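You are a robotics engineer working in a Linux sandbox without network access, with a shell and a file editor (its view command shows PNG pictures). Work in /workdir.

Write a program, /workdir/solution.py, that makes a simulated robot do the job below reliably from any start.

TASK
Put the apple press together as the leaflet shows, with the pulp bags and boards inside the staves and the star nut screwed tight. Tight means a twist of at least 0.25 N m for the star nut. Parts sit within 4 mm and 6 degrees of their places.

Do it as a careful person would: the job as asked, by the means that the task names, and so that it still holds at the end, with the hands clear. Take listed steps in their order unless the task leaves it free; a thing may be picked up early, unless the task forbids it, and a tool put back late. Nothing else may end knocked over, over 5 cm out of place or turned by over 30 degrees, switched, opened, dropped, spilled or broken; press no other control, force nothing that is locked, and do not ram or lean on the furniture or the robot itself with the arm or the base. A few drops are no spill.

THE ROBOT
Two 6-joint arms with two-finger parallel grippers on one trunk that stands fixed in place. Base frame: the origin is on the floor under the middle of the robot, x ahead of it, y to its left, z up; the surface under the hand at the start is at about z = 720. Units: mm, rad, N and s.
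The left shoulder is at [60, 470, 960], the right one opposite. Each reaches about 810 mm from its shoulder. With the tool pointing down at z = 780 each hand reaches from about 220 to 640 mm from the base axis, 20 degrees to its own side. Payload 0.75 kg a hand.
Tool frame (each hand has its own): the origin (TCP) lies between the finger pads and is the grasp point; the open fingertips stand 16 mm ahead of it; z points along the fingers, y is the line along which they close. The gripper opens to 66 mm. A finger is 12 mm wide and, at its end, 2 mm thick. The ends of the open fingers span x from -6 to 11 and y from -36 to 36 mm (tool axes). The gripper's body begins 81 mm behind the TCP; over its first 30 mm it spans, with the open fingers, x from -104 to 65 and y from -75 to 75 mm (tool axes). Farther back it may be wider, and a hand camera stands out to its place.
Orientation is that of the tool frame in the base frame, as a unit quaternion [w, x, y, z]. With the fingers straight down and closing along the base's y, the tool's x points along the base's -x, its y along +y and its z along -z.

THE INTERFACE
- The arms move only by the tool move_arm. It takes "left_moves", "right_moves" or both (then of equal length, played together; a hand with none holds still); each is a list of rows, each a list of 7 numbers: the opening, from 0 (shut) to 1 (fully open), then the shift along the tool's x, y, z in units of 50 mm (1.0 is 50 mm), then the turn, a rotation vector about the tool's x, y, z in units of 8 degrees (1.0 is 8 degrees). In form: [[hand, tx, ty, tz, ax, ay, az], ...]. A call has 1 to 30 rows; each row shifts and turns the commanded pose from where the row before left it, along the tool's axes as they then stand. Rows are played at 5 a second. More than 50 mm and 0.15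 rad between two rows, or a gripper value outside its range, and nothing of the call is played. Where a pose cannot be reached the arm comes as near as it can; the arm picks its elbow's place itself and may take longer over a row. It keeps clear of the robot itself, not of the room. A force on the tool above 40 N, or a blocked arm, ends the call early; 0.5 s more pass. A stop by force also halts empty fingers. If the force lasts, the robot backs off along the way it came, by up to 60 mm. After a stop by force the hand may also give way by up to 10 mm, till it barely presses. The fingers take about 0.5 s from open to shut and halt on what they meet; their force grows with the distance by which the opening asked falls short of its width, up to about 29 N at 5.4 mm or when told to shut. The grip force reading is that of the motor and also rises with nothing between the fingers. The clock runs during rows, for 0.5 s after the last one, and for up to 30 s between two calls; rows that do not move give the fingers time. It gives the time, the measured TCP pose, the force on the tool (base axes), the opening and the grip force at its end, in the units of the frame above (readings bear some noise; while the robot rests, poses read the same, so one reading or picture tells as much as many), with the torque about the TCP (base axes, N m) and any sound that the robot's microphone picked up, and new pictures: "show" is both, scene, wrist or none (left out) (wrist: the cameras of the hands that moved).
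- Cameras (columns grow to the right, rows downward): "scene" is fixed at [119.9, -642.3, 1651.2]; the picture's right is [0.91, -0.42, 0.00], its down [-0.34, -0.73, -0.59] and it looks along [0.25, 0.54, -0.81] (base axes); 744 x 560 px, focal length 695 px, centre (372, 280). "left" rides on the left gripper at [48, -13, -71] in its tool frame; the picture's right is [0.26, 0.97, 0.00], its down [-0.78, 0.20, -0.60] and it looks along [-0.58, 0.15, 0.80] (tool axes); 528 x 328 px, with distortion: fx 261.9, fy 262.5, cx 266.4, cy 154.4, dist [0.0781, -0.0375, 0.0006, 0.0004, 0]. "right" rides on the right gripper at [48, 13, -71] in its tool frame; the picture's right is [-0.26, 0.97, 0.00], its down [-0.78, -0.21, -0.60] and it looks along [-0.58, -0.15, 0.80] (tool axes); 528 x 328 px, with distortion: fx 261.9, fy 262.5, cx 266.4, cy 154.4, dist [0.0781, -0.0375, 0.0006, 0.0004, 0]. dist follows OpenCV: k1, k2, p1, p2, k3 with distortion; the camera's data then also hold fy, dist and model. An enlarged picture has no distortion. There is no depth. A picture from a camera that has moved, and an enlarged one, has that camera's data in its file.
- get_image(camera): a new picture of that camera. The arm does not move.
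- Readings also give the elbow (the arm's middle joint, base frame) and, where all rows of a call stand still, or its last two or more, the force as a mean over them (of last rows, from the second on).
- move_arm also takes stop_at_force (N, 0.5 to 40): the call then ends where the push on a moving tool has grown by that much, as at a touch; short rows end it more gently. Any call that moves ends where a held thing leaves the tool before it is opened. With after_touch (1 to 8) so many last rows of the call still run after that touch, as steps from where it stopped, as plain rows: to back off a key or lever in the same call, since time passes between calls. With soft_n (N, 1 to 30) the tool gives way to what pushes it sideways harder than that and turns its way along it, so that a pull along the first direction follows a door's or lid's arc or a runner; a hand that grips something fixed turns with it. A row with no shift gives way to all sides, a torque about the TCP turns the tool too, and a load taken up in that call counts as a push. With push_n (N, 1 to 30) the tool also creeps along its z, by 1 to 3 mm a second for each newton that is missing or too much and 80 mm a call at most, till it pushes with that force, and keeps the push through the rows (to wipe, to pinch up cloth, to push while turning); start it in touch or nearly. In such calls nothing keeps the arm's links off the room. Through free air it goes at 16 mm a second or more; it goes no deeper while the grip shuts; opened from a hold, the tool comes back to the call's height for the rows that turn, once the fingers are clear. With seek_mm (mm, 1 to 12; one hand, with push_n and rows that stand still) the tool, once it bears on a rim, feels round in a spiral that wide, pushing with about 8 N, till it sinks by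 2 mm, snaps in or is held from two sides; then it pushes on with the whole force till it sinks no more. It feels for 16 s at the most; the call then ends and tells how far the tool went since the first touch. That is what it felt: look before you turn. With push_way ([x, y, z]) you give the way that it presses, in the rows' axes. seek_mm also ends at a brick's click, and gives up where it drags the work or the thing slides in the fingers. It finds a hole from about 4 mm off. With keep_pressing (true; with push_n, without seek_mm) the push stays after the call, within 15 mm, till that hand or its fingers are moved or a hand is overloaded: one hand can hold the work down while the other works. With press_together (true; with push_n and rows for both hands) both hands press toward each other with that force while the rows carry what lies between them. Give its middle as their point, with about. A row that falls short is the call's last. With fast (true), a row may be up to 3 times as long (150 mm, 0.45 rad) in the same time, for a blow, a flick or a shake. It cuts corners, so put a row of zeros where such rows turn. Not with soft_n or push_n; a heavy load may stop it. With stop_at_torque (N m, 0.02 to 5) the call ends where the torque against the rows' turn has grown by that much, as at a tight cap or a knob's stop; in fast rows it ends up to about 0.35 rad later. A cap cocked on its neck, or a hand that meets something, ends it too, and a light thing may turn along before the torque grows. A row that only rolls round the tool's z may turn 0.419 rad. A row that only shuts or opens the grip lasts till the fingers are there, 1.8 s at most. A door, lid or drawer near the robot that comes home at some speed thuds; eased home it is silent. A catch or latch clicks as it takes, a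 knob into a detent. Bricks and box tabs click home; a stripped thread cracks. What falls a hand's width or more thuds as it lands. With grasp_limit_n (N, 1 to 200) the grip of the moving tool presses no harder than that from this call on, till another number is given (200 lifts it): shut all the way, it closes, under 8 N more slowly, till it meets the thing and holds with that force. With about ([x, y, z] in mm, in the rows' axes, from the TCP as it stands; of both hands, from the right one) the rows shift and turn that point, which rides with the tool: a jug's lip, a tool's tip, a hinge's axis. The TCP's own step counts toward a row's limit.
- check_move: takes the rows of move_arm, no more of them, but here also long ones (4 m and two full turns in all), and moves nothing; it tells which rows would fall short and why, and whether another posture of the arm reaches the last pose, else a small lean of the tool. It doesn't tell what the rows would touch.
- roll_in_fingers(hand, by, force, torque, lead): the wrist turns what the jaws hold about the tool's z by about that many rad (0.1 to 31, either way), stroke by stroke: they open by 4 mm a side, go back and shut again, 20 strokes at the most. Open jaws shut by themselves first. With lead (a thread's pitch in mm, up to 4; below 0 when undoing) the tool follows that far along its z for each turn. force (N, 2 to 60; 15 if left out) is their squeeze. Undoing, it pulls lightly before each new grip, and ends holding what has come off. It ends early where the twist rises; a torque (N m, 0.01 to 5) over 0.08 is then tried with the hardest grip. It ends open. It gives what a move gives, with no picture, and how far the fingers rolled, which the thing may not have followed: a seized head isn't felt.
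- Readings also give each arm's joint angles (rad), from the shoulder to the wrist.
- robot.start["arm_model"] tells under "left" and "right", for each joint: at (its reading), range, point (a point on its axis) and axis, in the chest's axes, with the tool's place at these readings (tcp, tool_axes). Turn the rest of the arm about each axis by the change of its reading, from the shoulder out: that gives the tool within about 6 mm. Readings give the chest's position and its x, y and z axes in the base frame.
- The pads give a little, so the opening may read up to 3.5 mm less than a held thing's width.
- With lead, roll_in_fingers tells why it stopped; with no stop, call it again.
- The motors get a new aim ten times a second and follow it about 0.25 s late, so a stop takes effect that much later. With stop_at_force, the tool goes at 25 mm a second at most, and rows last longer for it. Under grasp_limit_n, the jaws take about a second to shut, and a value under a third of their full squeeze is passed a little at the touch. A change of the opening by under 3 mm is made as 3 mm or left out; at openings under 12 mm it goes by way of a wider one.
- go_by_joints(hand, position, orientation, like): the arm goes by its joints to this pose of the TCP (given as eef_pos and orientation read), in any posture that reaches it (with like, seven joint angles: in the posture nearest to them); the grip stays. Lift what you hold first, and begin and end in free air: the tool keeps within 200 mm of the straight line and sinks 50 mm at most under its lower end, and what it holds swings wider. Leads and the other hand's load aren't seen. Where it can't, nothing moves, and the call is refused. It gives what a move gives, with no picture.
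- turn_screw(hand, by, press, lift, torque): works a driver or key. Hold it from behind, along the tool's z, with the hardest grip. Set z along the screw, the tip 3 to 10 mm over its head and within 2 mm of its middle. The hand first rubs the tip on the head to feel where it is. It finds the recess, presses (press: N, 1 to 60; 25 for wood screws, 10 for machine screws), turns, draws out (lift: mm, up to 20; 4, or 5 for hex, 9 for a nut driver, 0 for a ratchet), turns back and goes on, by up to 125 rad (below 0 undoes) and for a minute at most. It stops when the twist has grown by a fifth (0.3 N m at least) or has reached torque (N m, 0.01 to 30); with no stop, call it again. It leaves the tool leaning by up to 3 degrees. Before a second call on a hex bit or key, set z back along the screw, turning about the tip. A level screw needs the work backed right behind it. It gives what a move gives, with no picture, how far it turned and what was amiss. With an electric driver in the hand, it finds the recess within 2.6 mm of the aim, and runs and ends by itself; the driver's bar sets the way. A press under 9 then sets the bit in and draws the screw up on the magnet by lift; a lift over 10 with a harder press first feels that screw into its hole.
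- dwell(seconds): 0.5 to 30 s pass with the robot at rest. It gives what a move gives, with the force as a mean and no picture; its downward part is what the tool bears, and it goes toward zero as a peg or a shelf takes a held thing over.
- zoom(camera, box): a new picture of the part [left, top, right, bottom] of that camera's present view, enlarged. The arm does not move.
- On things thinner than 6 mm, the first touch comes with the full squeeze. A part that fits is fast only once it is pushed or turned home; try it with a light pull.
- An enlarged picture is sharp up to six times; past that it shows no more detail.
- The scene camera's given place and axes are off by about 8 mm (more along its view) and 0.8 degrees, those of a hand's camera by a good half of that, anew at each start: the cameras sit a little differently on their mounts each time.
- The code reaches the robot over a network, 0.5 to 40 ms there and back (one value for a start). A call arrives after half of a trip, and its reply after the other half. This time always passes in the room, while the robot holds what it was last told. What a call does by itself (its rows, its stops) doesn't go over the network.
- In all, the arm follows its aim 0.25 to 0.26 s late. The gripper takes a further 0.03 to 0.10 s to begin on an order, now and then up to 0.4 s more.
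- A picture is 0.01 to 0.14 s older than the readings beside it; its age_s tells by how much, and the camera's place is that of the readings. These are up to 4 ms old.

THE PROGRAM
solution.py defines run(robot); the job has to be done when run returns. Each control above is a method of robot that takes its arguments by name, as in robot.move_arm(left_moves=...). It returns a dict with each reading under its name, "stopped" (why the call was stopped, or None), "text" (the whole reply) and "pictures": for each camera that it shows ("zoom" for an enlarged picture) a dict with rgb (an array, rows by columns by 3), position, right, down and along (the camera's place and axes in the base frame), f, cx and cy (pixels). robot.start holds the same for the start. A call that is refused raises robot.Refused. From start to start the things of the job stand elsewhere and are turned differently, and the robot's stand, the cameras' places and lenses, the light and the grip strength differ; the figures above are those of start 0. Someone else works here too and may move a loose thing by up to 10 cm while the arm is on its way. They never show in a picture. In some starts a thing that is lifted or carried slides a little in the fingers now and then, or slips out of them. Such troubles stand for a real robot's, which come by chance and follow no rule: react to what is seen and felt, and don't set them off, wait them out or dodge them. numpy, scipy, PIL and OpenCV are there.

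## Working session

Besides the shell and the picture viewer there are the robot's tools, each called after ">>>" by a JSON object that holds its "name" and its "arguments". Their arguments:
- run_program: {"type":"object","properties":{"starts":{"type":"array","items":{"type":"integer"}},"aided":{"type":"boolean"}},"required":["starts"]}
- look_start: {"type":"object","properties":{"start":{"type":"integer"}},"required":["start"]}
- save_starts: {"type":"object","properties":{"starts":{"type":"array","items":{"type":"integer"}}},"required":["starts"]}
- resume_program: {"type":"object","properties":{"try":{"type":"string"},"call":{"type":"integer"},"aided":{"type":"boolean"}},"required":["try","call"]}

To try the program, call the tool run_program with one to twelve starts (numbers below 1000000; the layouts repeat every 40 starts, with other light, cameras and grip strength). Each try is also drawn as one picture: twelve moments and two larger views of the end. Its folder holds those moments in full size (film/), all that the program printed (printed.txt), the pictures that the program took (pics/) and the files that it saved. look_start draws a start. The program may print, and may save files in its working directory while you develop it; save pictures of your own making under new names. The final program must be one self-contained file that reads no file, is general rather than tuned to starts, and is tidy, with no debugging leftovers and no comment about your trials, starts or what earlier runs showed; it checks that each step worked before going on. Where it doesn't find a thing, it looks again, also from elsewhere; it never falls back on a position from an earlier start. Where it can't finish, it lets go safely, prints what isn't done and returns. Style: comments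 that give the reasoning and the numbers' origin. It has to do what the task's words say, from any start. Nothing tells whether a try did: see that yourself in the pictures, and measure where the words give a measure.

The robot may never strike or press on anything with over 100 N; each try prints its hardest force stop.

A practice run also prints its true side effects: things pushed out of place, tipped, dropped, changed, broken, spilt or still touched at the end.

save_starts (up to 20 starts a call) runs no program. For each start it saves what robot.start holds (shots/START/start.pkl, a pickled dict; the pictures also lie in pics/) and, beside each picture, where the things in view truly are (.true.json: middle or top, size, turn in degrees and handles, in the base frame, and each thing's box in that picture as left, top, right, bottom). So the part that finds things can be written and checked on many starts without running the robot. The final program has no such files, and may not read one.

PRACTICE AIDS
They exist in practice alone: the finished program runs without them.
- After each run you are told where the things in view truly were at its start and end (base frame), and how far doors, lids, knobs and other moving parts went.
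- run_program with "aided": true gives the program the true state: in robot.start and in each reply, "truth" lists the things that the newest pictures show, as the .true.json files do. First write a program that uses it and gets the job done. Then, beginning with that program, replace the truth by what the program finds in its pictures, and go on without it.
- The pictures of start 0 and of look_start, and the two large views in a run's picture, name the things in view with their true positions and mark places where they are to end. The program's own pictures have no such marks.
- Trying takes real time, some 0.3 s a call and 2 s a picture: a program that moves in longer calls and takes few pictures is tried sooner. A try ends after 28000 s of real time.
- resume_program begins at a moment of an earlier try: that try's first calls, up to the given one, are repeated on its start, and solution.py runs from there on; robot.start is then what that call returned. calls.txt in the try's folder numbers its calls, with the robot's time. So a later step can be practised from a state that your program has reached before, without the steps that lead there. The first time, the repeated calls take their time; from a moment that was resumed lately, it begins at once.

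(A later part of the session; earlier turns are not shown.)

```bash
cd /workdir && wc -l src/*.py dev/*.py | tail -60
```

```text
    98 src/p10_geometry.py
   164 src/p15_bodies.py
    73 src/p20_kinematics.py
   121 src/p30_shapes.py
   123 src/p40_belief.py
   293 src/p45_pictures.py
   215 src/p50_arm.py
   159 src/p60_cell.py
    74 src/p65_search.py
   123 src/p70_grasps.py
   330 src/p72_survey.py
    96 src/p75_hands.py
     4 dev/build.py
    24 dev/cal9.py
    68 dev/d.py
    11 dev/dv.py
    37 dev/e_lib.py
    68 dev/harness.py
    42 dev/kin1.py
    96 dev/lib0.py
     9 dev/m.py
    65 dev/mock.py
    14 dev/mont.py
    13 dev/pan1.py
    15 dev/pan2.py
    27 dev/servo.py
    60 dev/shape.py
     5 dev/sub.py
    49 dev/t_e1.py
    15 dev/t_e2.py
    18 dev/t_e3.py
    40 dev/t_e4.py
    28 dev/t_survey.py
     7 dev/t_sv2.py
   110 dev/v0.py
  2694 total
```

```bash
cd /workdir && cat src/p10_geometry.py src/p15_bodies.py src/p20_kinematics.py
```

```text
import math
from functools import cached_property
import numpy as np
import cv2
from scipy import ndimage
from scipy.spatial.transform import Rotation

# ---------------------------------------------------------------- geometry
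# A pose is a 4 x 4 matrix, in mm.  Angles are in rad unless a name says deg.

X, Y, Z = np.eye(3)
rad = math.radians


def unit(v):
    return np.asarray(v, float) / np.linalg.norm(v)


def rot(v):
    """Rotation matrix of a rotation vector."""
    x, y, z = (float(c) for c in v)
    a = math.sqrt(x * x + y * y + z * z)
    if a < 1e-12:
        return np.eye(3)
    k = np.array([[0, -z, y], [z, 0, -x], [-y, x, 0]]) / a
    return np.eye(3) + math.sin(a) * k + (1 - math.cos(a)) * k @ k


def rotvec(R):
    return Rotation.from_matrix(R[:3, :3]).as_rotvec()


def pose(p=(0, 0, 0), R=None):
    T = np.eye(4)
    T[:3, 3] = p
    if R is not None:
        T[:3, :3] = R
    return T


def shift(x=0.0, y=0.0, z=0.0):
    return pose((x, y, z))


def turn(axis, angle):
    return pose(R=rot(axis * angle))


def inv(T):
    return pose(-T[:3, :3].T @ T[:3, 3], T[:3, :3].T)


def apply(T, points):
    return np.asarray(points, float) @ T[:3, :3].T + T[:3, 3]


def nudged(T, d):
    """T shifted by d[:3] and turned by d[3:] about its own origin, in the outer axes."""
    return pose(T[:3, 3] + d[:3], rot(d[3:]) @ T[:3, :3])


def difference(A, B):
    """The six numbers that nudge B onto A."""
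    return np.r_[A[:3, 3] - B[:3, 3], rotvec(A[:3, :3] @ B[:3, :3].T)]


def apart(A, B):
    """Distance (mm) and angle (degrees) between two poses."""
    d = difference(A, B)
    return np.linalg.norm(d[:3]), math.degrees(np.linalg.norm(d[3:]))


def heading(T):
    return math.atan2(T[1, 0], T[0, 0])


def lean(T):
    """Degrees between a pose's z axis and the vertical."""
    return math.degrees(math.acos(np.clip(T[2, 2], -1, 1)))


def wrap(angle, period=2 * math.pi):
    return (angle + period / 2) % period - period / 2


def skew(v):
    return np.array([[0, -v[2], v[1]], [v[2], 0, -v[0]], [-v[1], v[0], 0]])


def adjoint(T):
    """Takes a small motion (shift, turn) in a pose's own axes to the same motion about the outer origin."""
    R = T[:3, :3]
    return np.block([[R, skew(T[:3, 3]) @ R], [np.zeros((3, 3)), R]])


def moved(T, d):
    """T after the small motion d (shift, turn) in its own axes."""
    return T @ pose(d[:3], rot(d[3:6]))


# ------------------------------------------------------------------ bodies

def loft(rings, closed=False):
    """Four-cornered faces between successive rings of points (each counterclockwise, bottom up)."""
    a = np.array(rings, float)
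    if not closed:
        first, last = (np.broadcast_to(r.mean(0), r.shape)[None] for r in (a[0], a[-1]))
        a = np.concatenate([first, a, last])
    else:
        a = np.concatenate([a, a[:1]])
    b = np.roll(a, -1, 1)
    return np.stack([a[:-1], b[:-1], b[1:], a[1:]], 2).reshape(-1, 4, 3)


def ring(outline, z):
    outline = np.asarray(outline, float)
    return np.c_[outline, np.full(len(outline), z)]


def circle(r, n=32):
    a = np.arange(n) * 2 * math.pi / n
    return r * np.c_[np.cos(a), np.sin(a)]


def oblong(x0, x1, y0, y1):
    return np.array([[x1, y0], [x1, y1], [x0, y1], [x0, y0]], float)


def rectangle(dx, dy):
    return oblong(-dx / 2, dx / 2, -dy / 2, dy / 2)


def lathe(profile, n=32, closed=False):
    return loft([ring(circle(r, n), z) for r, z in profile], closed)


def prism(outline, z0, z1):
    return loft([ring(outline, z0), ring(outline, z1)])


def box(x0, x1, y0, y1, z0, z1):
    return prism(oblong(x0, x1, y0, y1), z0, z1)


def face_normals(quads):
    """Unit normals of the faces that have an area, and which those are."""
    normals = np.cross(quads[:, 2] - quads[:, 0], quads[:, 3] - quads[:, 1])
    size = np.linalg.norm(normals, axis=1)
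    return normals[size > 1e-6] / size[size > 1e-6, None], size > 1e-6


class Mesh:
    """What a camera sees of a rigid thing: its faces, and points along its edges with the two faces at each.

    Its sharp edges are in truth rounded off with the radius `rounding`.
    """

    def __init__(self, *solids, spacing=3.0, rounding=0.0):
        quads = np.concatenate(solids)
        self.normals, real = face_normals(quads)
        self.quads = quads[real]
        owner = np.concatenate([np.full(len(s), k) for k, s in enumerate(solids)])[real]
        self.corners = np.unique(self.quads.reshape(-1, 3), axis=0)
        self.middle = (self.corners.min(0) + self.corners.max(0)) / 2
        self.radius = np.linalg.norm(self.corners - self.middle, axis=1).max()
        waiting, samples = {}, []
        for face, quad in enumerate(np.round(self.quads, 4) + 0.0):
            for a, b in zip(quad, np.roll(quad, -1, 0)):
                other = waiting.pop((owner[face], b.tobytes(), a.tobytes()), None)
                length = np.linalg.norm(b - a)
                if other is None:
                    waiting[owner[face], a.tobytes(), b.tobytes()] = face
                elif length > 0.3 and self.normals[face] @ self.normals[other] < 0.9999:
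                    n = max(1, round(length / spacing))
                    samples += [[*(a + (b - a) * (k + 0.5) / n), *((b - a) / length), length / n,
                                 *self.normals[face], *self.normals[other]] for k in range(n)]
        s = np.array(samples)
        self.points, self.tangents, self.lengths = s[:, :3], s[:, 3:6], s[:, 6]
        self.side_a, self.side_b = s[:, 7:10], s[:, 10:]
        # Faces that meet at under 32 degrees stand for a smooth surface: they show only as an outline.
        self.sharp = (self.side_a * self.side_b).sum(1) < 0.85
        both = self.side_a + self.side_b
        self.outward = both / (np.linalg.norm(both, axis=1, keepdims=True) + 1e-9)
        self.rounding = rounding * self.sharp[:, None]
        self.cores = self.points - self.rounding * both / np.maximum((both ** 2).sum(1, keepdims=True) / 2, 0.5)

    def edges_from(self, eye):
        """Indices of the edge points that face an eye, and whether each lies on the outline."""
        a, b = (((eye - self.points) * side).sum(1) > 0 for side in (self.side_a, self.side_b))
        shown = np.flatnonzero((a != b) | (self.sharp & a))
        return shown, (a != b)[shown]

    def rounded(self, index, outer, eye):
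        """Where those edge points seem to be: an outline runs where the view grazes the rounding."""
        grazing = np.cross(self.tangents[index], self.points[index] - eye)
        grazing *= (np.sign((grazing * self.outward[index]).sum(1)) / (np.linalg.norm(grazing, axis=1) + 1e-9))[:, None]
        return self.cores[index] + self.rounding[index] * np.where(outer[:, None], grazing, self.outward[index])


def hidden(points, bodies):
    """Which points (seen from the origin) lie behind a face of one of the (body, pose) pairs."""
    out = np.zeros(len(points), bool)
    rays = points.astype(np.float32)
    lengths = np.linalg.norm(points, axis=1)
    for body, T in bodies:
        middle = apply(T, body.middle)
        along = np.clip(points @ middle / lengths, 0, lengths)
        near = np.flatnonzero((middle @ middle - 2 * along * (points @ middle) / lengths + along ** 2
                               < body.radius ** 2) & ~out)
        if len(near):
            quads, normals = apply(T, body.quads), body.normals @ T[:3, :3].T
            level = (normals * quads[:, 0]).sum(1)
            quads, normals, level = (a[level < 0] for a in (quads, normals, level))
            sides = np.cross(np.roll(quads, -1, 1), quads).astype(np.float32)
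            hit = normals.astype(np.float32) @ rays[near].T < (level - 0.15)[:, None]
            for k in range(4):
                hit &= sides[:, k] @ rays[near].T >= 0
            out[near] = hit.any(0)
    return out


def directions(vectors, most):
    """Up to `most` distinct directions among the vectors, the longest first."""
    kept = []
    for v in sorted(vectors, key=lambda v: -v @ v):
        if v @ v > 1e-6 and len(kept) < most and all(abs(unit(v) @ k) < 0.999 for k in kept):
            kept.append(unit(v))
    return np.array(kept)


class Solid(Mesh):
    """A convex piece of a thing or of the robot, for working out clearances."""

    def __init__(self, quads):
        super().__init__(quads, spacing=1000.0)
        self.axes = directions(self.normals, 30)
        self.edges = directions(self.tangents * self.lengths[:, None], 7)


class Placed:
    """Solids at their poses, with upright boxes round them to pass over the distant ones quickly."""

    def __init__(self, pairs):
        self.pairs = pairs
        self.corners = [apply(T, s.corners) for s, T in pairs]
        self.low = np.array([c.min(0) for c in self.corners]).reshape(-1, 3)
        self.high = np.array([c.max(0) for c in self.corners]).reshape(-1, 3)

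    def gap(self, other, enough):
        """The least distance to another set (below 0: overlap), or `enough` if it is more than that."""
        boxes = np.maximum(self.low[:, None] - other.high, other.low - self.high[:, None]).max(2)
        for i, j in zip(*np.nonzero(boxes < enough)):
            (a, A), (b, B) = self.pairs[i], other.pairs[j]
            # Two convex solids are parted along a face's normal or across two edges, if at all.
            u, v = a.edges @ A[:3, :3].T, b.edges @ B[:3, :3].T
            across = (u[:, None, [1, 2, 0]] * v[:, [2, 0, 1]] - u[:, None, [2, 0, 1]] * v[:, [1, 2, 0]]).reshape(-1, 3)
            across /= np.sqrt((across ** 2).sum(1, keepdims=True)) + 1e-9
            axes = np.concatenate([a.axes @ A[:3, :3].T, b.axes @ B[:3, :3].T, across]).T
            p, q = self.corners[i] @ axes, other.corners[j] @ axes
            parted = np.maximum(p.min(0) - q.max(0), q.min(0) - p.max(0))[(axes ** 2).sum(0) > 0.9].max()
            enough = min(enough, max(parted, boxes[i, j]))
        return enough


# -------------------------------------------------------------- kinematics
# Link lengths and ranges are those of robot.start["arm_model"], turned back to zero angles.
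# Joints: waist, shoulder, elbow, forearm roll, wrist pitch, tool roll.  The left arm's three
# roll axes point the other way; `sign` is -1 for it and +1 for the right arm.

LINKS = np.array([[0, 0, 0], [0, 0, 0], [59.55, 0, 300], [0, 0, 200], [0, 0, 100], [0, 0, 104.7]])
TCP_BEYOND_ROLL = 95.0
WRIST_TO_TCP = 199.7
Q_LOW = np.array([-1.9, -1.2, 0.42, -2.6, 0.22, -2.93])     # inside the ranges, and off the stretched
Q_HIGH = np.array([1.9, 1.17, 2.9, 2.6, 2.1, 2.93])         # elbow and the straight wrist
# (link, kg, centre of mass): typical of this class of arm; only the proportions matter.
MASSES = [(1, 0.79, (21, 0, 226)), (2, 0.32, (0, 0, 106)), (3, 0.41, (0, 0, 51)),
          (4, 0.12, (-10, 0, 47)), (5, 0.84, (-17, 0, 5))]


def shoulder(sign):
    return np.array([60.0, -470.0 * sign, 960.0])


def link_frames(sign, q):
    """Poses of the six links and, last, of the tool, for angles of shape (..., 6)."""
    q = np.asarray(q, float)
    T = pose(shoulder(sign))
    frames = []
    for j in range(6):
        a, b, angle = (0, 1, sign * q[..., j]) if j in (0, 3, 5) else (2, 0, q[..., j])
        step = np.tile(pose(LINKS[j]), q.shape[:-1] + (1, 1))
        step[..., a, a] = step[..., b, b] = np.cos(angle)
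        step[..., b, a] = np.sin(angle)
        step[..., a, b] = -np.sin(angle)
        T = T @ step
        frames.append(T)
    return frames + [T @ shift(z=TCP_BEYOND_ROLL)]


def forward(sign, q):
    return link_frames(sign, q)[-1]


def joint_twists(sign, q):
    """6 x 6: the tool's twist about the base origin (shift, turn) for a unit turn of each joint."""
    frames = link_frames(sign, q)
    axes = [sign * F[:3, 2] if j in (0, 3, 5) else F[:3, 1] for j, F in enumerate(frames[:6])]
    return np.array([np.r_[skew(F[:3, 3]) @ a, a] for F, a in zip(frames, axes)]).T


def weight_torques(sign, q):
    """Torque (N m) of the arm's own weight about each joint."""
    frames, twists = link_frames(sign, q), joint_twists(sign, q)
    torques = np.zeros(6)
    for link, kg, centre in MASSES:
        x, y, _ = apply(frames[link], centre)
        torques[:link + 1] -= 9.81e-3 * kg * (twists[2] + y * twists[3] - x * twists[4])[:link + 1]
    return torques


def inverse(sign, T):
    """Joint angles (elbow up, wrist bent down) for tool poses of shape (..., 4, 4)."""
    w = T[..., :3, 3] - WRIST_TO_TCP * T[..., :3, 2] - shoulder(sign)
    upper, crank = math.hypot(59.55, 300), math.atan2(59.55, 300)
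    bend = np.arccos(np.clip(((w ** 2).sum(-1) - upper ** 2 - 300 ** 2) / (600 * upper), -1, 1))
    q = np.zeros(w.shape[:-1] + (6,))
    q[..., 0] = sign * np.arctan2(w[..., 1], w[..., 0])
    q[..., 1] = (np.arctan2(np.hypot(w[..., 0], w[..., 1]), w[..., 2]) - crank
                 - np.arctan2(300 * np.sin(bend), upper + 300 * np.cos(bend)))
    q[..., 2] = bend + crank
    M = np.swapaxes(link_frames(sign, q)[2][..., :3, :3], -1, -2) @ T[..., :3, :3]
    q[..., 3] = sign * np.arctan2(M[..., 1, 2], M[..., 0, 2])
    q[..., 4] = np.arccos(np.clip(M[..., 2, 2], -1, 1))
    q[..., 5] = sign * np.arctan2(M[..., 2, 1], -M[..., 2, 0])
    return q
```

```bash
cd /workdir && cat src/p30_shapes.py src/p40_belief.py
```

```text
# ------------------------------------------------------------------ shapes
# Sizes are those of the parts themselves, measured in calibrated close-up pictures.  A part's origin
# is the middle of its underside as it stands in the finished press (the pan's: on the table).

TABLE = 720.0           # table top, from the robot's description
BOARD_TOP = 729.0       # the parts are laid out on and beside two 9 mm work boards
FLOOR = 30.0            # the pan's floor, over the table
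POCKET_RADIUS = 61.0    # twelve pockets, every 30 degrees from the rib
POCKET_TOP = 48.5
SPINDLE_TOP = 180.0
STAVE_LENGTH = 120.0


class Kind:
    """A sort of thing: its look (mesh, colour), the convex solids that it fills, and the ways it can lie.

    Each of `rests` is (turn about x, turn about z before that, turn after which it looks the same), in degrees.
    """

    def __init__(self, name, colour, rests, faces, solids=None, spacing=3.0, rounding=0.0):
        self.name, self.colour = name, colour
        self.mesh = Mesh(*faces, spacing=spacing, rounding=rounding)
        self.solids = [Solid(s) for s in (faces if solids is None else solids)]
        self.rests = []
        for over, round_z, period in rests:
            T = turn(X, rad(over)) @ turn(Z, rad(round_z))
            x, y, _ = apply(T, self.mesh.middle)
            self.rests.append((shift(-x, -y, -apply(T, self.mesh.corners)[:, 2].min()) @ T, rad(period)))


def half_round(r, flat, n):
    a = np.linspace(math.asin(flat / r), math.pi - math.asin(flat / r), n)
    return r * np.c_[np.cos(a), np.sin(a)]


def bored_disc(r, height):
    return lathe([(r, 0), (r, height), (8.7, height), (6.7, height - 2), (6.7, 0)], 32, closed=True)


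def fence(inner, outer, z0, z1):
    return loft([ring(outer, z0), ring(outer, z1), ring(inner, z1), ring(inner, z0)], closed=True)


def pan_kind():
    """Its rib lies along x and its spout points along -y; what is drawn of it looks the same every 30 degrees."""
    pocket = fence(rectangle(10.5, 22.5), rectangle(17.5, 29.6), FLOOR, POCKET_TOP)
    faces = [lathe([(87, 24), (91.2, 45.8), (90.7, 45.8), (84.5, FLOOR)], 48),
             lathe([(6, FLOOR), (6, SPINDLE_TOP - 1), (5, SPINDLE_TOP)], 16)]
    faces += [apply(turn(Z, rad(30 * k)) @ shift(POCKET_RADIUS), pocket) for k in range(12)]
    solids = [lathe([(94, 0), (94, POCKET_TOP)], 16), lathe([(6.2, FLOOR), (6.2, SPINDLE_TOP)], 12),
              box(-8, 8, -116, -90, 0, 40)]
    return Kind("pan", "red", [(0, 0, 30)], faces, solids)


LUGS = [box(x - 3.5, x + 3.5, -12.5, 12.5, 20, 45) for x in (66, -66)]


def hoop_kind():
    """A skirt that goes round the staves, a rim that lies on them, and two lugs on its x axis."""
    band = lathe([(72.5, 0), (72.5, 20), (55, 20), (55, 17), (69, 17), (69, 0)], 48, closed=True)
    sectors = [apply(turn(Z, rad(30 * k)), prism([[73, -19.5], [73, 19.5], [54, 14.5], [54, -14.5]], 0, 20))
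               for k in range(12)]
    return Kind("hoop", "red", [(0, 0, 180)], [band] + LUGS, sectors + LUGS)


def nut_kind():
    a = np.arange(36) * rad(10)
    star = ((24.5 + 3.7 * np.cos(6 * a)) * np.array([np.cos(a), np.sin(a)])).T
    hub = lathe([(14, 0), (14, 14)], 16)
    return Kind("nut", "black", [(0, 0, 60), (180, 0, 60), (90, 0, 360), (53, 0, 360)],
                [prism(star, 14, 28), hub], [prism(star[::6], 14, 28), hub], spacing=2.0)


PAN, HOOP, NUT = pan_kind(), hoop_kind(), nut_kind()
STAVE = Kind("stave", "oak", [(90, 90, 180), (90, 0, 180)], [box(-5, 5, -11, 11, 0, STAVE_LENGTH)], spacing=2.5, rounding=1.5)
BAG = Kind("bag", "cream", [(0, 0, 360), (90, 0, 180)], [prism(half_round(50, 9, 21), 0, 85)],
           [prism(half_round(50, 9, 11), 0, 85)], rounding=4.0)
BOARD = Kind("board", "oak", [(0, 0, 360)], [prism(half_round(52, 8, 21), 0, 16)],
             [prism(half_round(52, 8, 11), 0, 16)], rounding=2.0)
BLOCK = Kind("block", "walnut", [(0, 0, 1), (90, 0, 180)], [bored_disc(28, 28.5)], [prism(circle(28, 16), 0, 28.5)])
WASHER = Kind("washer", "grey", [(0, 0, 1)], [bored_disc(21, 12)], [prism(circle(21, 16), 0, 12)])

# The staves wait in two rows of six sockets.
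SOCKETS = [shift(x, y) for x in (-31, 31) for y in range(-110, 111, 44)]
RACK = Kind("rack", "oak", [(0, 0, 180)], [apply(T, STAVE.mesh.quads) for T in SOCKETS], spacing=5.0, rounding=1.5)
TRAY = Kind("rack's board", "beech", [], [apply(T, fence(rectangle(13, 26), rectangle(19, 32), 0, 10)) for T in SOCKETS],
            [box(-60, 250, -135, 135, TABLE - BOARD_TOP, 0), box(-41, -21, -127, 127, 0, 11),
             box(21, 41, -127, 127, 0, 11)], spacing=6.0)
MAT = Kind("work board", "beech", [(0, 0, 90)], [prism(rectangle(270, 270), 0, BOARD_TOP - TABLE)], spacing=6.0)
# An A3 card that leans back by 30 degrees on a foot.
LEAFLET = Kind("leaflet", "white", [(0, 0, 360)],
               [loft([ring(oblong(x - 2, x + 2, -211, 211), z) for x, z in ((0, 0), (147, 257))])],
               [loft([ring(oblong(-4, 195, -214, 214), 0), ring(oblong(143, 153, -214, 214), 260)])], spacing=10.0)


def finger(side):
    sections = [(-75, -21, 21, 6, 27), (-43, -27, 27, 5, 27), (16, -2, 8, 0, 1.5)]     # z, x from, to, y from, to
    return Solid(loft([ring(oblong(x0, x1, *sorted((side * y0, side * y1))), z) for z, x0, x1, y0, y1 in sections]))


FULL_OPENING = 66.0
FINGERS = [finger(1), finger(-1)]
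# In the tool's axes: the fingers' rail, the gripper's body, and the housings on either side of it.
PALM = [Solid(b) for b in (box(-20, 20, -75, 75, -100, -73), box(-40, 30, -38, 38, -175, -90),
                           box(-118, -30, -24, 24, -140, -92))]
CAMERA_HOUSING = Solid(box(20, 63, -27, 27, -100, -72))
# In the axes of the links: turret, upper arm, the two halves of the forearm, wrist.
LIMBS = [Solid(b) for b in (box(-50, 50, -62, 62, -127, 35), box(-30, 75, -52, 52, 0, 325),
                            box(-30, 30, -50, 50, -20, 200), box(-30, 30, -38, 38, 0, 115),
                            box(-25, 25, -36, 36, -20, 50))]


def hand_solids(T, opening):
    fingers = [(f, T @ shift(y=side * opening / 2)) for f, side in zip(FINGERS, (1, -1))]
    return fingers + [(s, T) for s in PALM + [CAMERA_HOUSING]]


def arm_solids(frames, opening):
    return hand_solids(frames[-1], opening) + list(zip(LIMBS[1:], frames[1:]))


# ------------------------------------------------------------------ belief
# The arms and cameras are some millimetres and degrees from where they read, anew at each start, while a
# stave has under a millimetre of play in its pocket.  So one Kalman filter holds the errors of both arms,
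# all three cameras and every thing, and each picture of anything known corrects them all.

class Belief:
    """Covariance of all errors.  Each owner keeps its own values and takes corrections by correct()."""

    def __init__(self):
        self.P = np.zeros((0, 0))
        self.owners = []

    def join(self, owner, spread):
        n = len(self.P)
        self.P = np.pad(self.P, (0, len(spread)))
        self.owners.append(owner)
        block = slice(n, n + len(spread))
        self.restart(block, np.diag(np.square(spread)))
        return block

    def restart(self, block, covariance):
        self.P[block, :] = self.P[:, block] = 0
        self.P[block, block] = covariance

    def fade(self, block, keep, spread):
        """Keep so much of what is known of these errors; the rest is drawn anew."""
        self.P[block, :] *= keep[:, None]
        self.P[:, block] *= keep
        self.P[block, block] += np.diag(np.square(spread) * (1 - keep ** 2))

    def learn(self, A, noise, H, b):
        """Take in evidence (information H, gradient b) on the quantities A @ errors + noise."""
        PA = self.P @ A.T
        gain = PA @ np.linalg.inv(np.eye(len(b)) + H @ (A @ PA + noise))
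        self.P -= gain @ H @ PA.T
        self.P = (self.P + self.P.T) / 2
        correction = gain @ b
        for owner in self.owners:
            owner.correct(correction[owner.block])


def spread(mm, deg):
    """Six standard deviations, from one or three each for shift and turn."""
    return np.r_[np.broadcast_to(mm, 3), np.radians(np.broadcast_to(deg, 3))]


class Thing:
    """A thing in the room, or in a hand (then `local` is its pose in that hand's axes)."""

    def __init__(self, belief, kind, T, doubt):
        self.belief, self.kind, self.local, self.holder = belief, kind, T, None
        self.block = belief.join(self, doubt)
        self.seated = False

    @property
    def T(self):
        return self.local if self.holder is None else self.holder.tool @ self.local

    def correct(self, d):
        self.local = moved(self.local, d)

    def put(self, T, doubt, holder=None):
        """Believe it anew at T, give or take `doubt` (six deviations in its own axes, about its middle)."""
        self.holder = holder
        self.local = T if holder is None else inv(holder.tool) @ T
        self.belief.restart(self.block, 0)
        self.loosen(doubt, shift(*self.kind.mesh.middle))

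    def relabel(self, S):
        """Move its axes by S, as between two poses in which it looks the same."""
        A, P = adjoint(inv(S)), self.belief.P
        self.local = self.local @ S
        P[self.block] = A @ P[self.block]
        P[:, self.block] = P[:, self.block] @ A.T

    def loosen(self, doubt, about):
        """Allow that it has moved by `doubt` in the frame `about` (given in the thing's axes)."""
        A = adjoint(about)
        self.belief.P[self.block, self.block] += A @ np.diag(np.square(doubt)) @ A.T

    def twist(self):
        """How its motion about the base origin depends on the errors."""
        A = np.zeros((6, len(self.belief.P))) if self.holder is None else self.holder.twist()
        A[:, self.block] = adjoint(self.T)
        return A

    def solids(self, T=None):
        T = self.T if T is None else T
        return [(s, T) for s in self.kind.solids]


def camera_pose(picture):
    u, _, v = np.linalg.svd(np.array([picture["right"], picture["down"], picture["along"]], float).T)
    return pose(picture["position"], u @ v)


class Camera:
    """The scene camera, or that of an arm (then `mount` is its pose in the tool's axes)."""

    def __init__(self, belief, name, picture, arm=None):
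        self.belief, self.name, self.arm = belief, name, arm
        self.mount = camera_pose(picture) if arm is None else inv(arm.tool) @ camera_pose(picture)
        self.f, self.centre = picture["f"], np.array([picture["cx"], picture["cy"]], float)
        self.size = np.array(picture["rgb"].shape[1::-1])
        self.scale, self.cast = 0.0, None
        # The mounts' errors as the robot's description gives them, and a little on the focal length.
        self.doubt = np.r_[spread((8, 8, 14), 0.9) if arm is None else spread((3.5, 3.5, 7), 0.4), 0.003]
        self.block = belief.join(self, self.doubt)

    @property
    def T(self):
        return self.mount if self.arm is None else self.arm.tool @ self.mount

    def correct(self, d):
        self.mount = moved(self.mount, d)
        self.scale += d[6]

    def twist(self):
        A = np.zeros((6, len(self.belief.P))) if self.arm is None else self.arm.twist()
        A[:, self.block.start:self.block.stop - 1] = adjoint(self.T)
        return A
```

```bash
cd /workdir && cat src/p45_pictures.py
```

```text
# ---------------------------------------------------------------- pictures

BINS = 8        # directions of edges that are told apart
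# Each material's range of log(red / green), log(blue / green) and log(brightness), in sun and shade, once the
# camera's colour cast is taken off so that the table's first two come to TABLE_TINT.
COLOURS = {"red": ((0.8, 9), (-9, 9), (0, 9)),
           "oak": ((0.28, 0.68), (-2.2, -0.42), (0, 9)),
           "beech": ((0.19, 0.5), (-1.2, -0.26), (3.6, 9)),
           "walnut": ((0.28, 0.7), (-0.9, -0.18), (0, 4.55)),
           "cream": ((0.03, 0.18), (-0.75, -0.12), (3.8, 9)),
           "grey": ((-0.05, 0.12), (-0.2, 0.05), (3.9, 9)),
           "black": ((-0.12, 0.2), (-0.25, 0.18), (0, 4.45)),
           "white": ((-0.06, 0.12), (-0.16, 0.06), (4.8, 9)),
           "blue": ((-0.4, -0.03), (-0.12, 0.3), (3.7, 9))}
TABLE_TINT = np.array([-0.13, 0.07])


class Picture:
    """An enlarged (and so undistorted) picture.  While `frozen` is None its camera has not moved since."""

    def __init__(self, camera, data, robot_solids):
        self.camera, self.rgb = camera, data["rgb"]
        self.given_f = data["f"]
        self.centre = np.array([data["cx"], data["cy"]], float) - 0.5     # pixel centres are whole numbers here
        self.size = np.array(self.rgb.shape[1::-1])
        self.robot_solids = robot_solids
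        self.frozen = None
        self.maps = {}
        # The square root evens out the grain and the contrast between light and shade.
        self.image = cv2.GaussianBlur(np.sqrt(self.rgb.astype(np.float32) + 6), (0, 0), 0.8)
        if camera.cast is None:
            tints = self.tints(np.zeros(2))
            table = self.fitting(tints, "blue") > 0.9
            if table.mean() > 0.08:
                camera.cast = np.median(tints[:2, table], 1) - TABLE_TINT

    @property
    def T(self):
        return self.camera.T if self.frozen is None else self.frozen

    @property
    def f(self):
        return self.given_f * (1 + self.camera.scale)

    def freeze(self):
        self.frozen = self.T
        return self

    def pixels(self, points):
        """Where points (in the camera's axes) show."""
        return points[..., :2] / np.maximum(points[..., 2:], 1.0) * self.f + self.centre

    def shows(self, points, border=3):
        uv = self.pixels(points)
        return (points[..., 2] > 20) & ((uv > border) & (uv < self.size - 1 - border)).all(-1)

    def edge_maps(self, blur):
        """For each direction, how clearly (0 to about 1) an edge across it runs near each pixel."""
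        if 0 not in self.maps:
            self.maps[0] = oriented_edges(self.image)
        if blur not in self.maps:
            self.maps[blur] = np.array([cv2.GaussianBlur(m, (0, 0), blur) for m in self.maps[0]]) * blur * 1.6
        return self.maps[blur]

    def tints(self, cast):
        r, g, b = np.moveaxis(2 * np.log(self.image), 2, 0)
        return np.array([r - g - cast[0], b - g - cast[1], (r + g + b) / 3], np.float32)

    @staticmethod
    def fitting(tints, colour):
        fits = 1
        for value, (low, high), soft in zip(tints, COLOURS[colour], (0.05, 0.08, 0.3)):
            fits = fits * np.clip(np.minimum(value - low, high - value) / soft + 0.7, 0, 1)
        return fits

    def colour_map(self, colour):
        """How well (0 to 1) each pixel fits a material."""
        if colour not in self.maps:
            self.maps[colour] = self.fitting(self.tints((0, 0) if self.camera.cast is None else self.camera.cast), colour)
        return self.maps[colour]

    def whole(self, uv):
        """Row and column of the pixels nearest to these places."""
        return tuple(np.clip(uv[..., i] + 0.5, 0, self.size[i] - 1).astype(np.int32) for i in (1, 0))

    def edges_across(self, uv, normals, reach):
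        """The four strongest edges within `reach` px along each normal: how far along, and how clear."""
        steps = np.arange(-reach - 1, reach + 1.01, 0.5)
        profile = 0
        for aside in (-1.5, 0, 1.5):
            at = ((uv + aside * normals[:, ::-1] * [-1, 1])[:, None] + steps[:, None] * normals[:, None])
            profile = profile + cv2.remap(self.image, at.astype(np.float32), None, cv2.INTER_LINEAR,
                                          borderMode=cv2.BORDER_REPLICATE)
        slope = np.linalg.norm(profile[:, 4:] - profile[:, :-4], axis=2) / 3
        before, at, after = slope[:, :-2], slope[:, 1:-1], slope[:, 2:]
        peaks = at * ((at > before) & (at >= after))
        places = steps[3:-3] + 0.25 * (after - before) / np.maximum(2 * at - after - before, 1e-6) * (peaks > 0)
        best = np.argsort(-peaks, 1)[:, :4]
        strength = np.take_along_axis(peaks, best, 1) ** 2
        return np.take_along_axis(places, best, 1), strength / (strength + 0.5)


def oriented_edges(image):
    """Thinned edges of a picture, sorted by the direction of their normal."""
    gx, gy = (cv2.Sobel(image, cv2.CV_32F, *d) / 4 for d in ((1, 0), (0, 1)))
    xx, yy, xy = (cv2.GaussianBlur(p.sum(2), (0, 0), 0.7) for p in (gx * gx, gy * gy, gx * gy))
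    energy = cv2.magnitude(xx - yy, 2 * xy)
    double = cv2.phase(xx - yy, 2 * xy)
    ridge = np.clip(2.2 * (energy / (cv2.GaussianBlur(energy, (0, 0), 2.0) + 1e-4) - 1), 0, 1)
    clarity = ridge * energy / (energy + 0.25)
    return np.array([clarity * np.maximum(np.cos(double - 2 * math.pi * k / BINS), 0) ** 3 for k in range(BINS)],
                    np.float32)


def direction_bins(normals):
    return np.round(np.arctan2(normals[..., 1], normals[..., 0]) * BINS / math.pi).astype(int) % BINS


class Outline:
    """The edges of a mesh at pose T that a picture should show, and how they move with the mesh."""

    def __init__(self, picture, mesh, T, others):
        view = inv(picture.T)
        C = view @ T
        index, self.outer = mesh.edges_from(inv(C)[:3, 3])
        points = apply(C, mesh.points[index])
        seen = picture.shows(points)
        seen[seen] = ~hidden(points[seen], [(mesh, C)] + [(body, view @ at) for body, at in others])
        index, self.outer = index[seen], self.outer[seen]
        points = apply(C, mesh.rounded(index, self.outer, inv(C)[:3, 3]))
        self.uv = picture.pixels(points)
        self.within = picture.pixels(points - 2.5 * mesh.outward[index] @ C[:3, :3].T)
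        along = (picture.pixels(points + 0.1 * mesh.tangents[index] @ C[:3, :3].T) - self.uv) * 10
        length = np.linalg.norm(along, axis=1) + 1e-9
        self.normals = along[:, ::-1] * [-1, 1] / length[:, None]
        # Points closer than 4 px tell the same; edges inside the outline are often faint.
        self.weights = np.minimum(1, length * mesh.lengths[index] / 4) * np.where(self.outer, 1.0, 0.6)
        slope = np.concatenate([np.broadcast_to(np.eye(2), (len(index), 2, 2)),
                                -(points[:, :2] / points[:, 2:])[..., None]], 2)
        slope = slope * (picture.f / points[:, 2])[:, None, None] @ C[:3, :3]
        # Pixels for each of: the mesh's shift and turn in its own axes, and the focal length's error.
        self.motion = np.concatenate([slope, np.cross(mesh.points[index][:, None], slope),
                                      (self.uv - picture.centre)[..., None]], 2)
        self.across = np.einsum("ni,nij->nj", self.normals, self.motion)


# What a picture's edges cannot tell, however many there are: the shapes are known only so well.
SHAPE_DOUBT = np.r_[spread(0.15, 0.08), 1e-4]
FROZEN_DOUBT = spread(1.0, 0.2)     # of a camera that has moved on since


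class Fit:
    """A thing's pose fitted to the edges in some pictures.  Nothing is believed until accept()."""

    def __init__(self, thing, pictures, others, seed=0):
        self.thing, self.pictures, self.others = thing, pictures, others
        self.mesh, self.start, belief = thing.kind.mesh, thing.T, thing.belief
        back = adjoint(inv(self.start))
        n = 7 * len(pictures)
        # Seven quantities for each picture: the thing's error as seen from that camera, and the lens's.
        self.A, self.noise = np.zeros((n, len(belief.P))), np.diag(np.tile(SHAPE_DOUBT ** 2, len(pictures)))
        for k, picture in enumerate(pictures):
            rows = slice(7 * k, 7 * k + 6)
            self.A[rows] = back @ thing.twist()
            if picture.frozen is None:
                self.A[rows] -= back @ picture.camera.twist()
                self.A[7 * k + 6, picture.camera.block.stop - 1] = 1
            else:
                B = adjoint(inv(self.start) @ picture.T)
                self.noise[rows, rows] += B @ np.diag(FROZEN_DOUBT ** 2) @ B.T
        self.prior = self.A @ belief.P @ self.A.T + self.noise
        self.root = np.linalg.cholesky(self.prior + 1e-12 * np.eye(n))
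        self.random = np.random.default_rng(seed)
        self.score = self.amount = self.colour = self.surprise = 0.0
        self.delta, self.H, self.b = np.zeros(n), np.zeros((n, n)), np.zeros(n)
        self.search()

    def outlines(self, delta):
        """Each picture's outline of the thing, were its errors these."""
        out = []
        for picture, d in zip(self.pictures, delta.reshape(-1, 7)):
            outline = Outline(picture, self.mesh, moved(self.start, d), self.others + picture.robot_solids)
            outline.uv = outline.uv + outline.motion[..., 6] * d[6]
            out.append(outline)
        return out

    def search(self):
        """Try many poses that the belief allows on blurred edges, then refine the few best."""
        outlines = self.outlines(self.delta)
        if sum(o.weights.sum() for o in outlines) < 8:
            return
        swing = max(np.sqrt(np.square(o.across @ self.root[7 * k:7 * k + 7]).sum(1).mean())
                    for k, o in enumerate(outlines) if len(o.uv))
        starts = [np.zeros(len(self.delta))]
        if swing > 1.5:
            starts = self.likely_poses(outlines, swing)
        best = max((self.refine(self.root @ z) for z in starts), key=lambda r: r[0])
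        _, self.delta, self.H, self.b, self.score, self.colour, self.amount = best
        self.surprise = np.linalg.norm(np.linalg.solve(self.root, self.delta))

    def likely_poses(self, outlines, swing):
        blur = 2 if swing < 7 else 4 if swing < 20 else 7
        slopes = np.concatenate([o.across @ self.root[7 * k:7 * k + 7] for k, o in enumerate(outlines)])
        strength, axes = np.linalg.eigh(slopes.T @ slopes / len(slopes))
        strength, axes = np.sqrt(strength[strength > 0.1]), axes[:, strength > 0.1]     # px for one deviation

        def merit(w, blur):
            total = 0
            for k, (picture, o) in enumerate(zip(self.pictures, outlines)):
                some = slice(None, None, len(o.uv) // 160 + 1)
                motion = (o.motion[some] @ self.root[7 * k:7 * k + 7] @ axes).astype(np.float32)
                shifts = np.swapaxes(motion @ w.T.astype(np.float32), 1, 2)
                rows, columns = picture.whole(o.uv[some, None].astype(np.float32) + shifts)
                found = picture.edge_maps(blur)[direction_bins(o.normals[some])[:, None], rows, columns]
                found += 0.3 * picture.colour_map(self.thing.kind.colour)[
                    picture.whole(o.within[some, None].astype(np.float32) + shifts)]
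                total = total + o.weights[some] @ found * some.step
            return total / sum(o.weights.sum() for o in outlines) - 0.004 * np.square(w).sum(1)

        def distinct(w, value, count, px):
            kept = []
            for i in np.argsort(-value)[:300]:
                if len(kept) < count and all(np.linalg.norm((w[i] - k) * strength) > px for k in kept):
                    kept.append(w[i])
            return np.array(kept)

        w = self.random.normal(size=(3000, len(strength))) * np.linspace(0, 2.5, 3000)[:, None] ** 0.5
        w = distinct(w, merit(w, blur), 8, 1.5 * blur)
        for step, blur in ((1.0 * blur, blur), (0.6 * blur, blur), (0.6 * blur, min(blur, 4)), (1.5, 2), (0.8, 2)):
            tries = w[:, None] + self.random.normal(size=(len(w), 60, w.shape[1])) * np.minimum(
                step / strength / 1.5, 0.7) * np.linspace(0, 1.5, 60)[:, None]
            value = merit(tries.reshape(-1, w.shape[1]), blur).reshape(len(w), 60)
            w, value = tries[np.arange(len(w)), value.argmax(1)], value.max(1)
        good = value > value.max() - 0.1
        return list(distinct(w[good], value[good], 3, 2.5) @ axes.T)

    def refine(self, delta):
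        """Pull the outline onto the nearest edges, with a narrowing sense of what is near."""
        n = len(delta)
        for widths in ((3.0, 2.4, 2.0, 1.6), (1.6, 1.2, 1.0, 0.9, 0.9)):
            outlines, base = self.outlines(delta), delta
            found = [p.edges_across(o.uv, o.normals, math.ceil(2.5 * widths[0])) if len(o.uv) else None
                     for p, o in zip(self.pictures, outlines)]
            for width in widths:
                H, b, matched = np.zeros((n, n)), np.zeros(n), 0.0
                for k, (o, edges) in enumerate(zip(outlines, found)):
                    if edges is not None:
                        rows = slice(7 * k, 7 * k + 7)
                        miss = edges[0] - (o.across @ (delta - base)[rows])[:, None]
                        chance = edges[1] * np.exp(-0.5 * (miss / (1.3 * width)) ** 2)
                        total = chance.sum(1) + 1e-9
                        weight = o.weights * total / (total + 0.15)
                        matched += weight.sum()
                        # Neighbouring points err alike, so each counts as a fifth.
                        weighted = o.across.T * (0.2 * weight / width ** 2)
                        H[rows, rows] = weighted @ o.across
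                        b[rows] = weighted @ ((chance * miss).sum(1) / total + o.across @ delta[rows])
                delta = self.prior @ np.linalg.solve(np.eye(n) + H @ self.prior, b)
        amount = sum(o.weights.sum() for o in outlines)
        score = matched / max(amount, 8)
        colour = sum(o.weights @ p.colour_map(self.thing.kind.colour)[p.whole(o.within)]
                     for p, o in zip(self.pictures, outlines)) / max(amount, 8)
        unlikely = np.square(np.linalg.solve(self.root, delta)).sum()
        return score + 0.4 * colour - 0.003 * unlikely, delta, H, b, score, colour, amount

    @cached_property
    def likeness(self):
        """How surely (0 to 1) this is the thing: it has its colour, and clear edges in every direction.

        Wood grain or a board's rim can stand in for the edges of one direction, so the weaker ones count.
        """
        support, amounts = [0.0], [6.0]
        for p, o in zip(self.pictures, self.outlines(self.delta)):
            bins = direction_bins(o.normals)
            clear = np.minimum(p.edge_maps(1)[(bins, *p.whole(o.uv))] / 0.6, 1)
            for k in range(BINS):
                amounts.append(o.weights[bins == k].sum() + 1e-9)
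                support.append(o.weights[bins == k] @ clear[bins == k] / amounts[-1])
        order = np.argsort(support)
        share = np.diff(np.minimum(np.cumsum(np.array(amounts)[order]) / sum(amounts), 0.55), prepend=0) / 0.55
        return share @ np.array(support)[order] * min(1.0, 0.4 + 1.5 * self.colour) - 0.001 * self.surprise ** 2

    @property
    def T(self):
        """The pose that accept() would lead to."""
        P = self.thing.belief.P
        gain = P[self.thing.block] @ self.A.T @ np.linalg.inv(np.eye(len(self.b)) + self.H @ self.prior)
        return moved(self.start, gain @ self.b)

    def accept(self):
        self.thing.belief.learn(self.A, self.noise, self.H, self.b)
```

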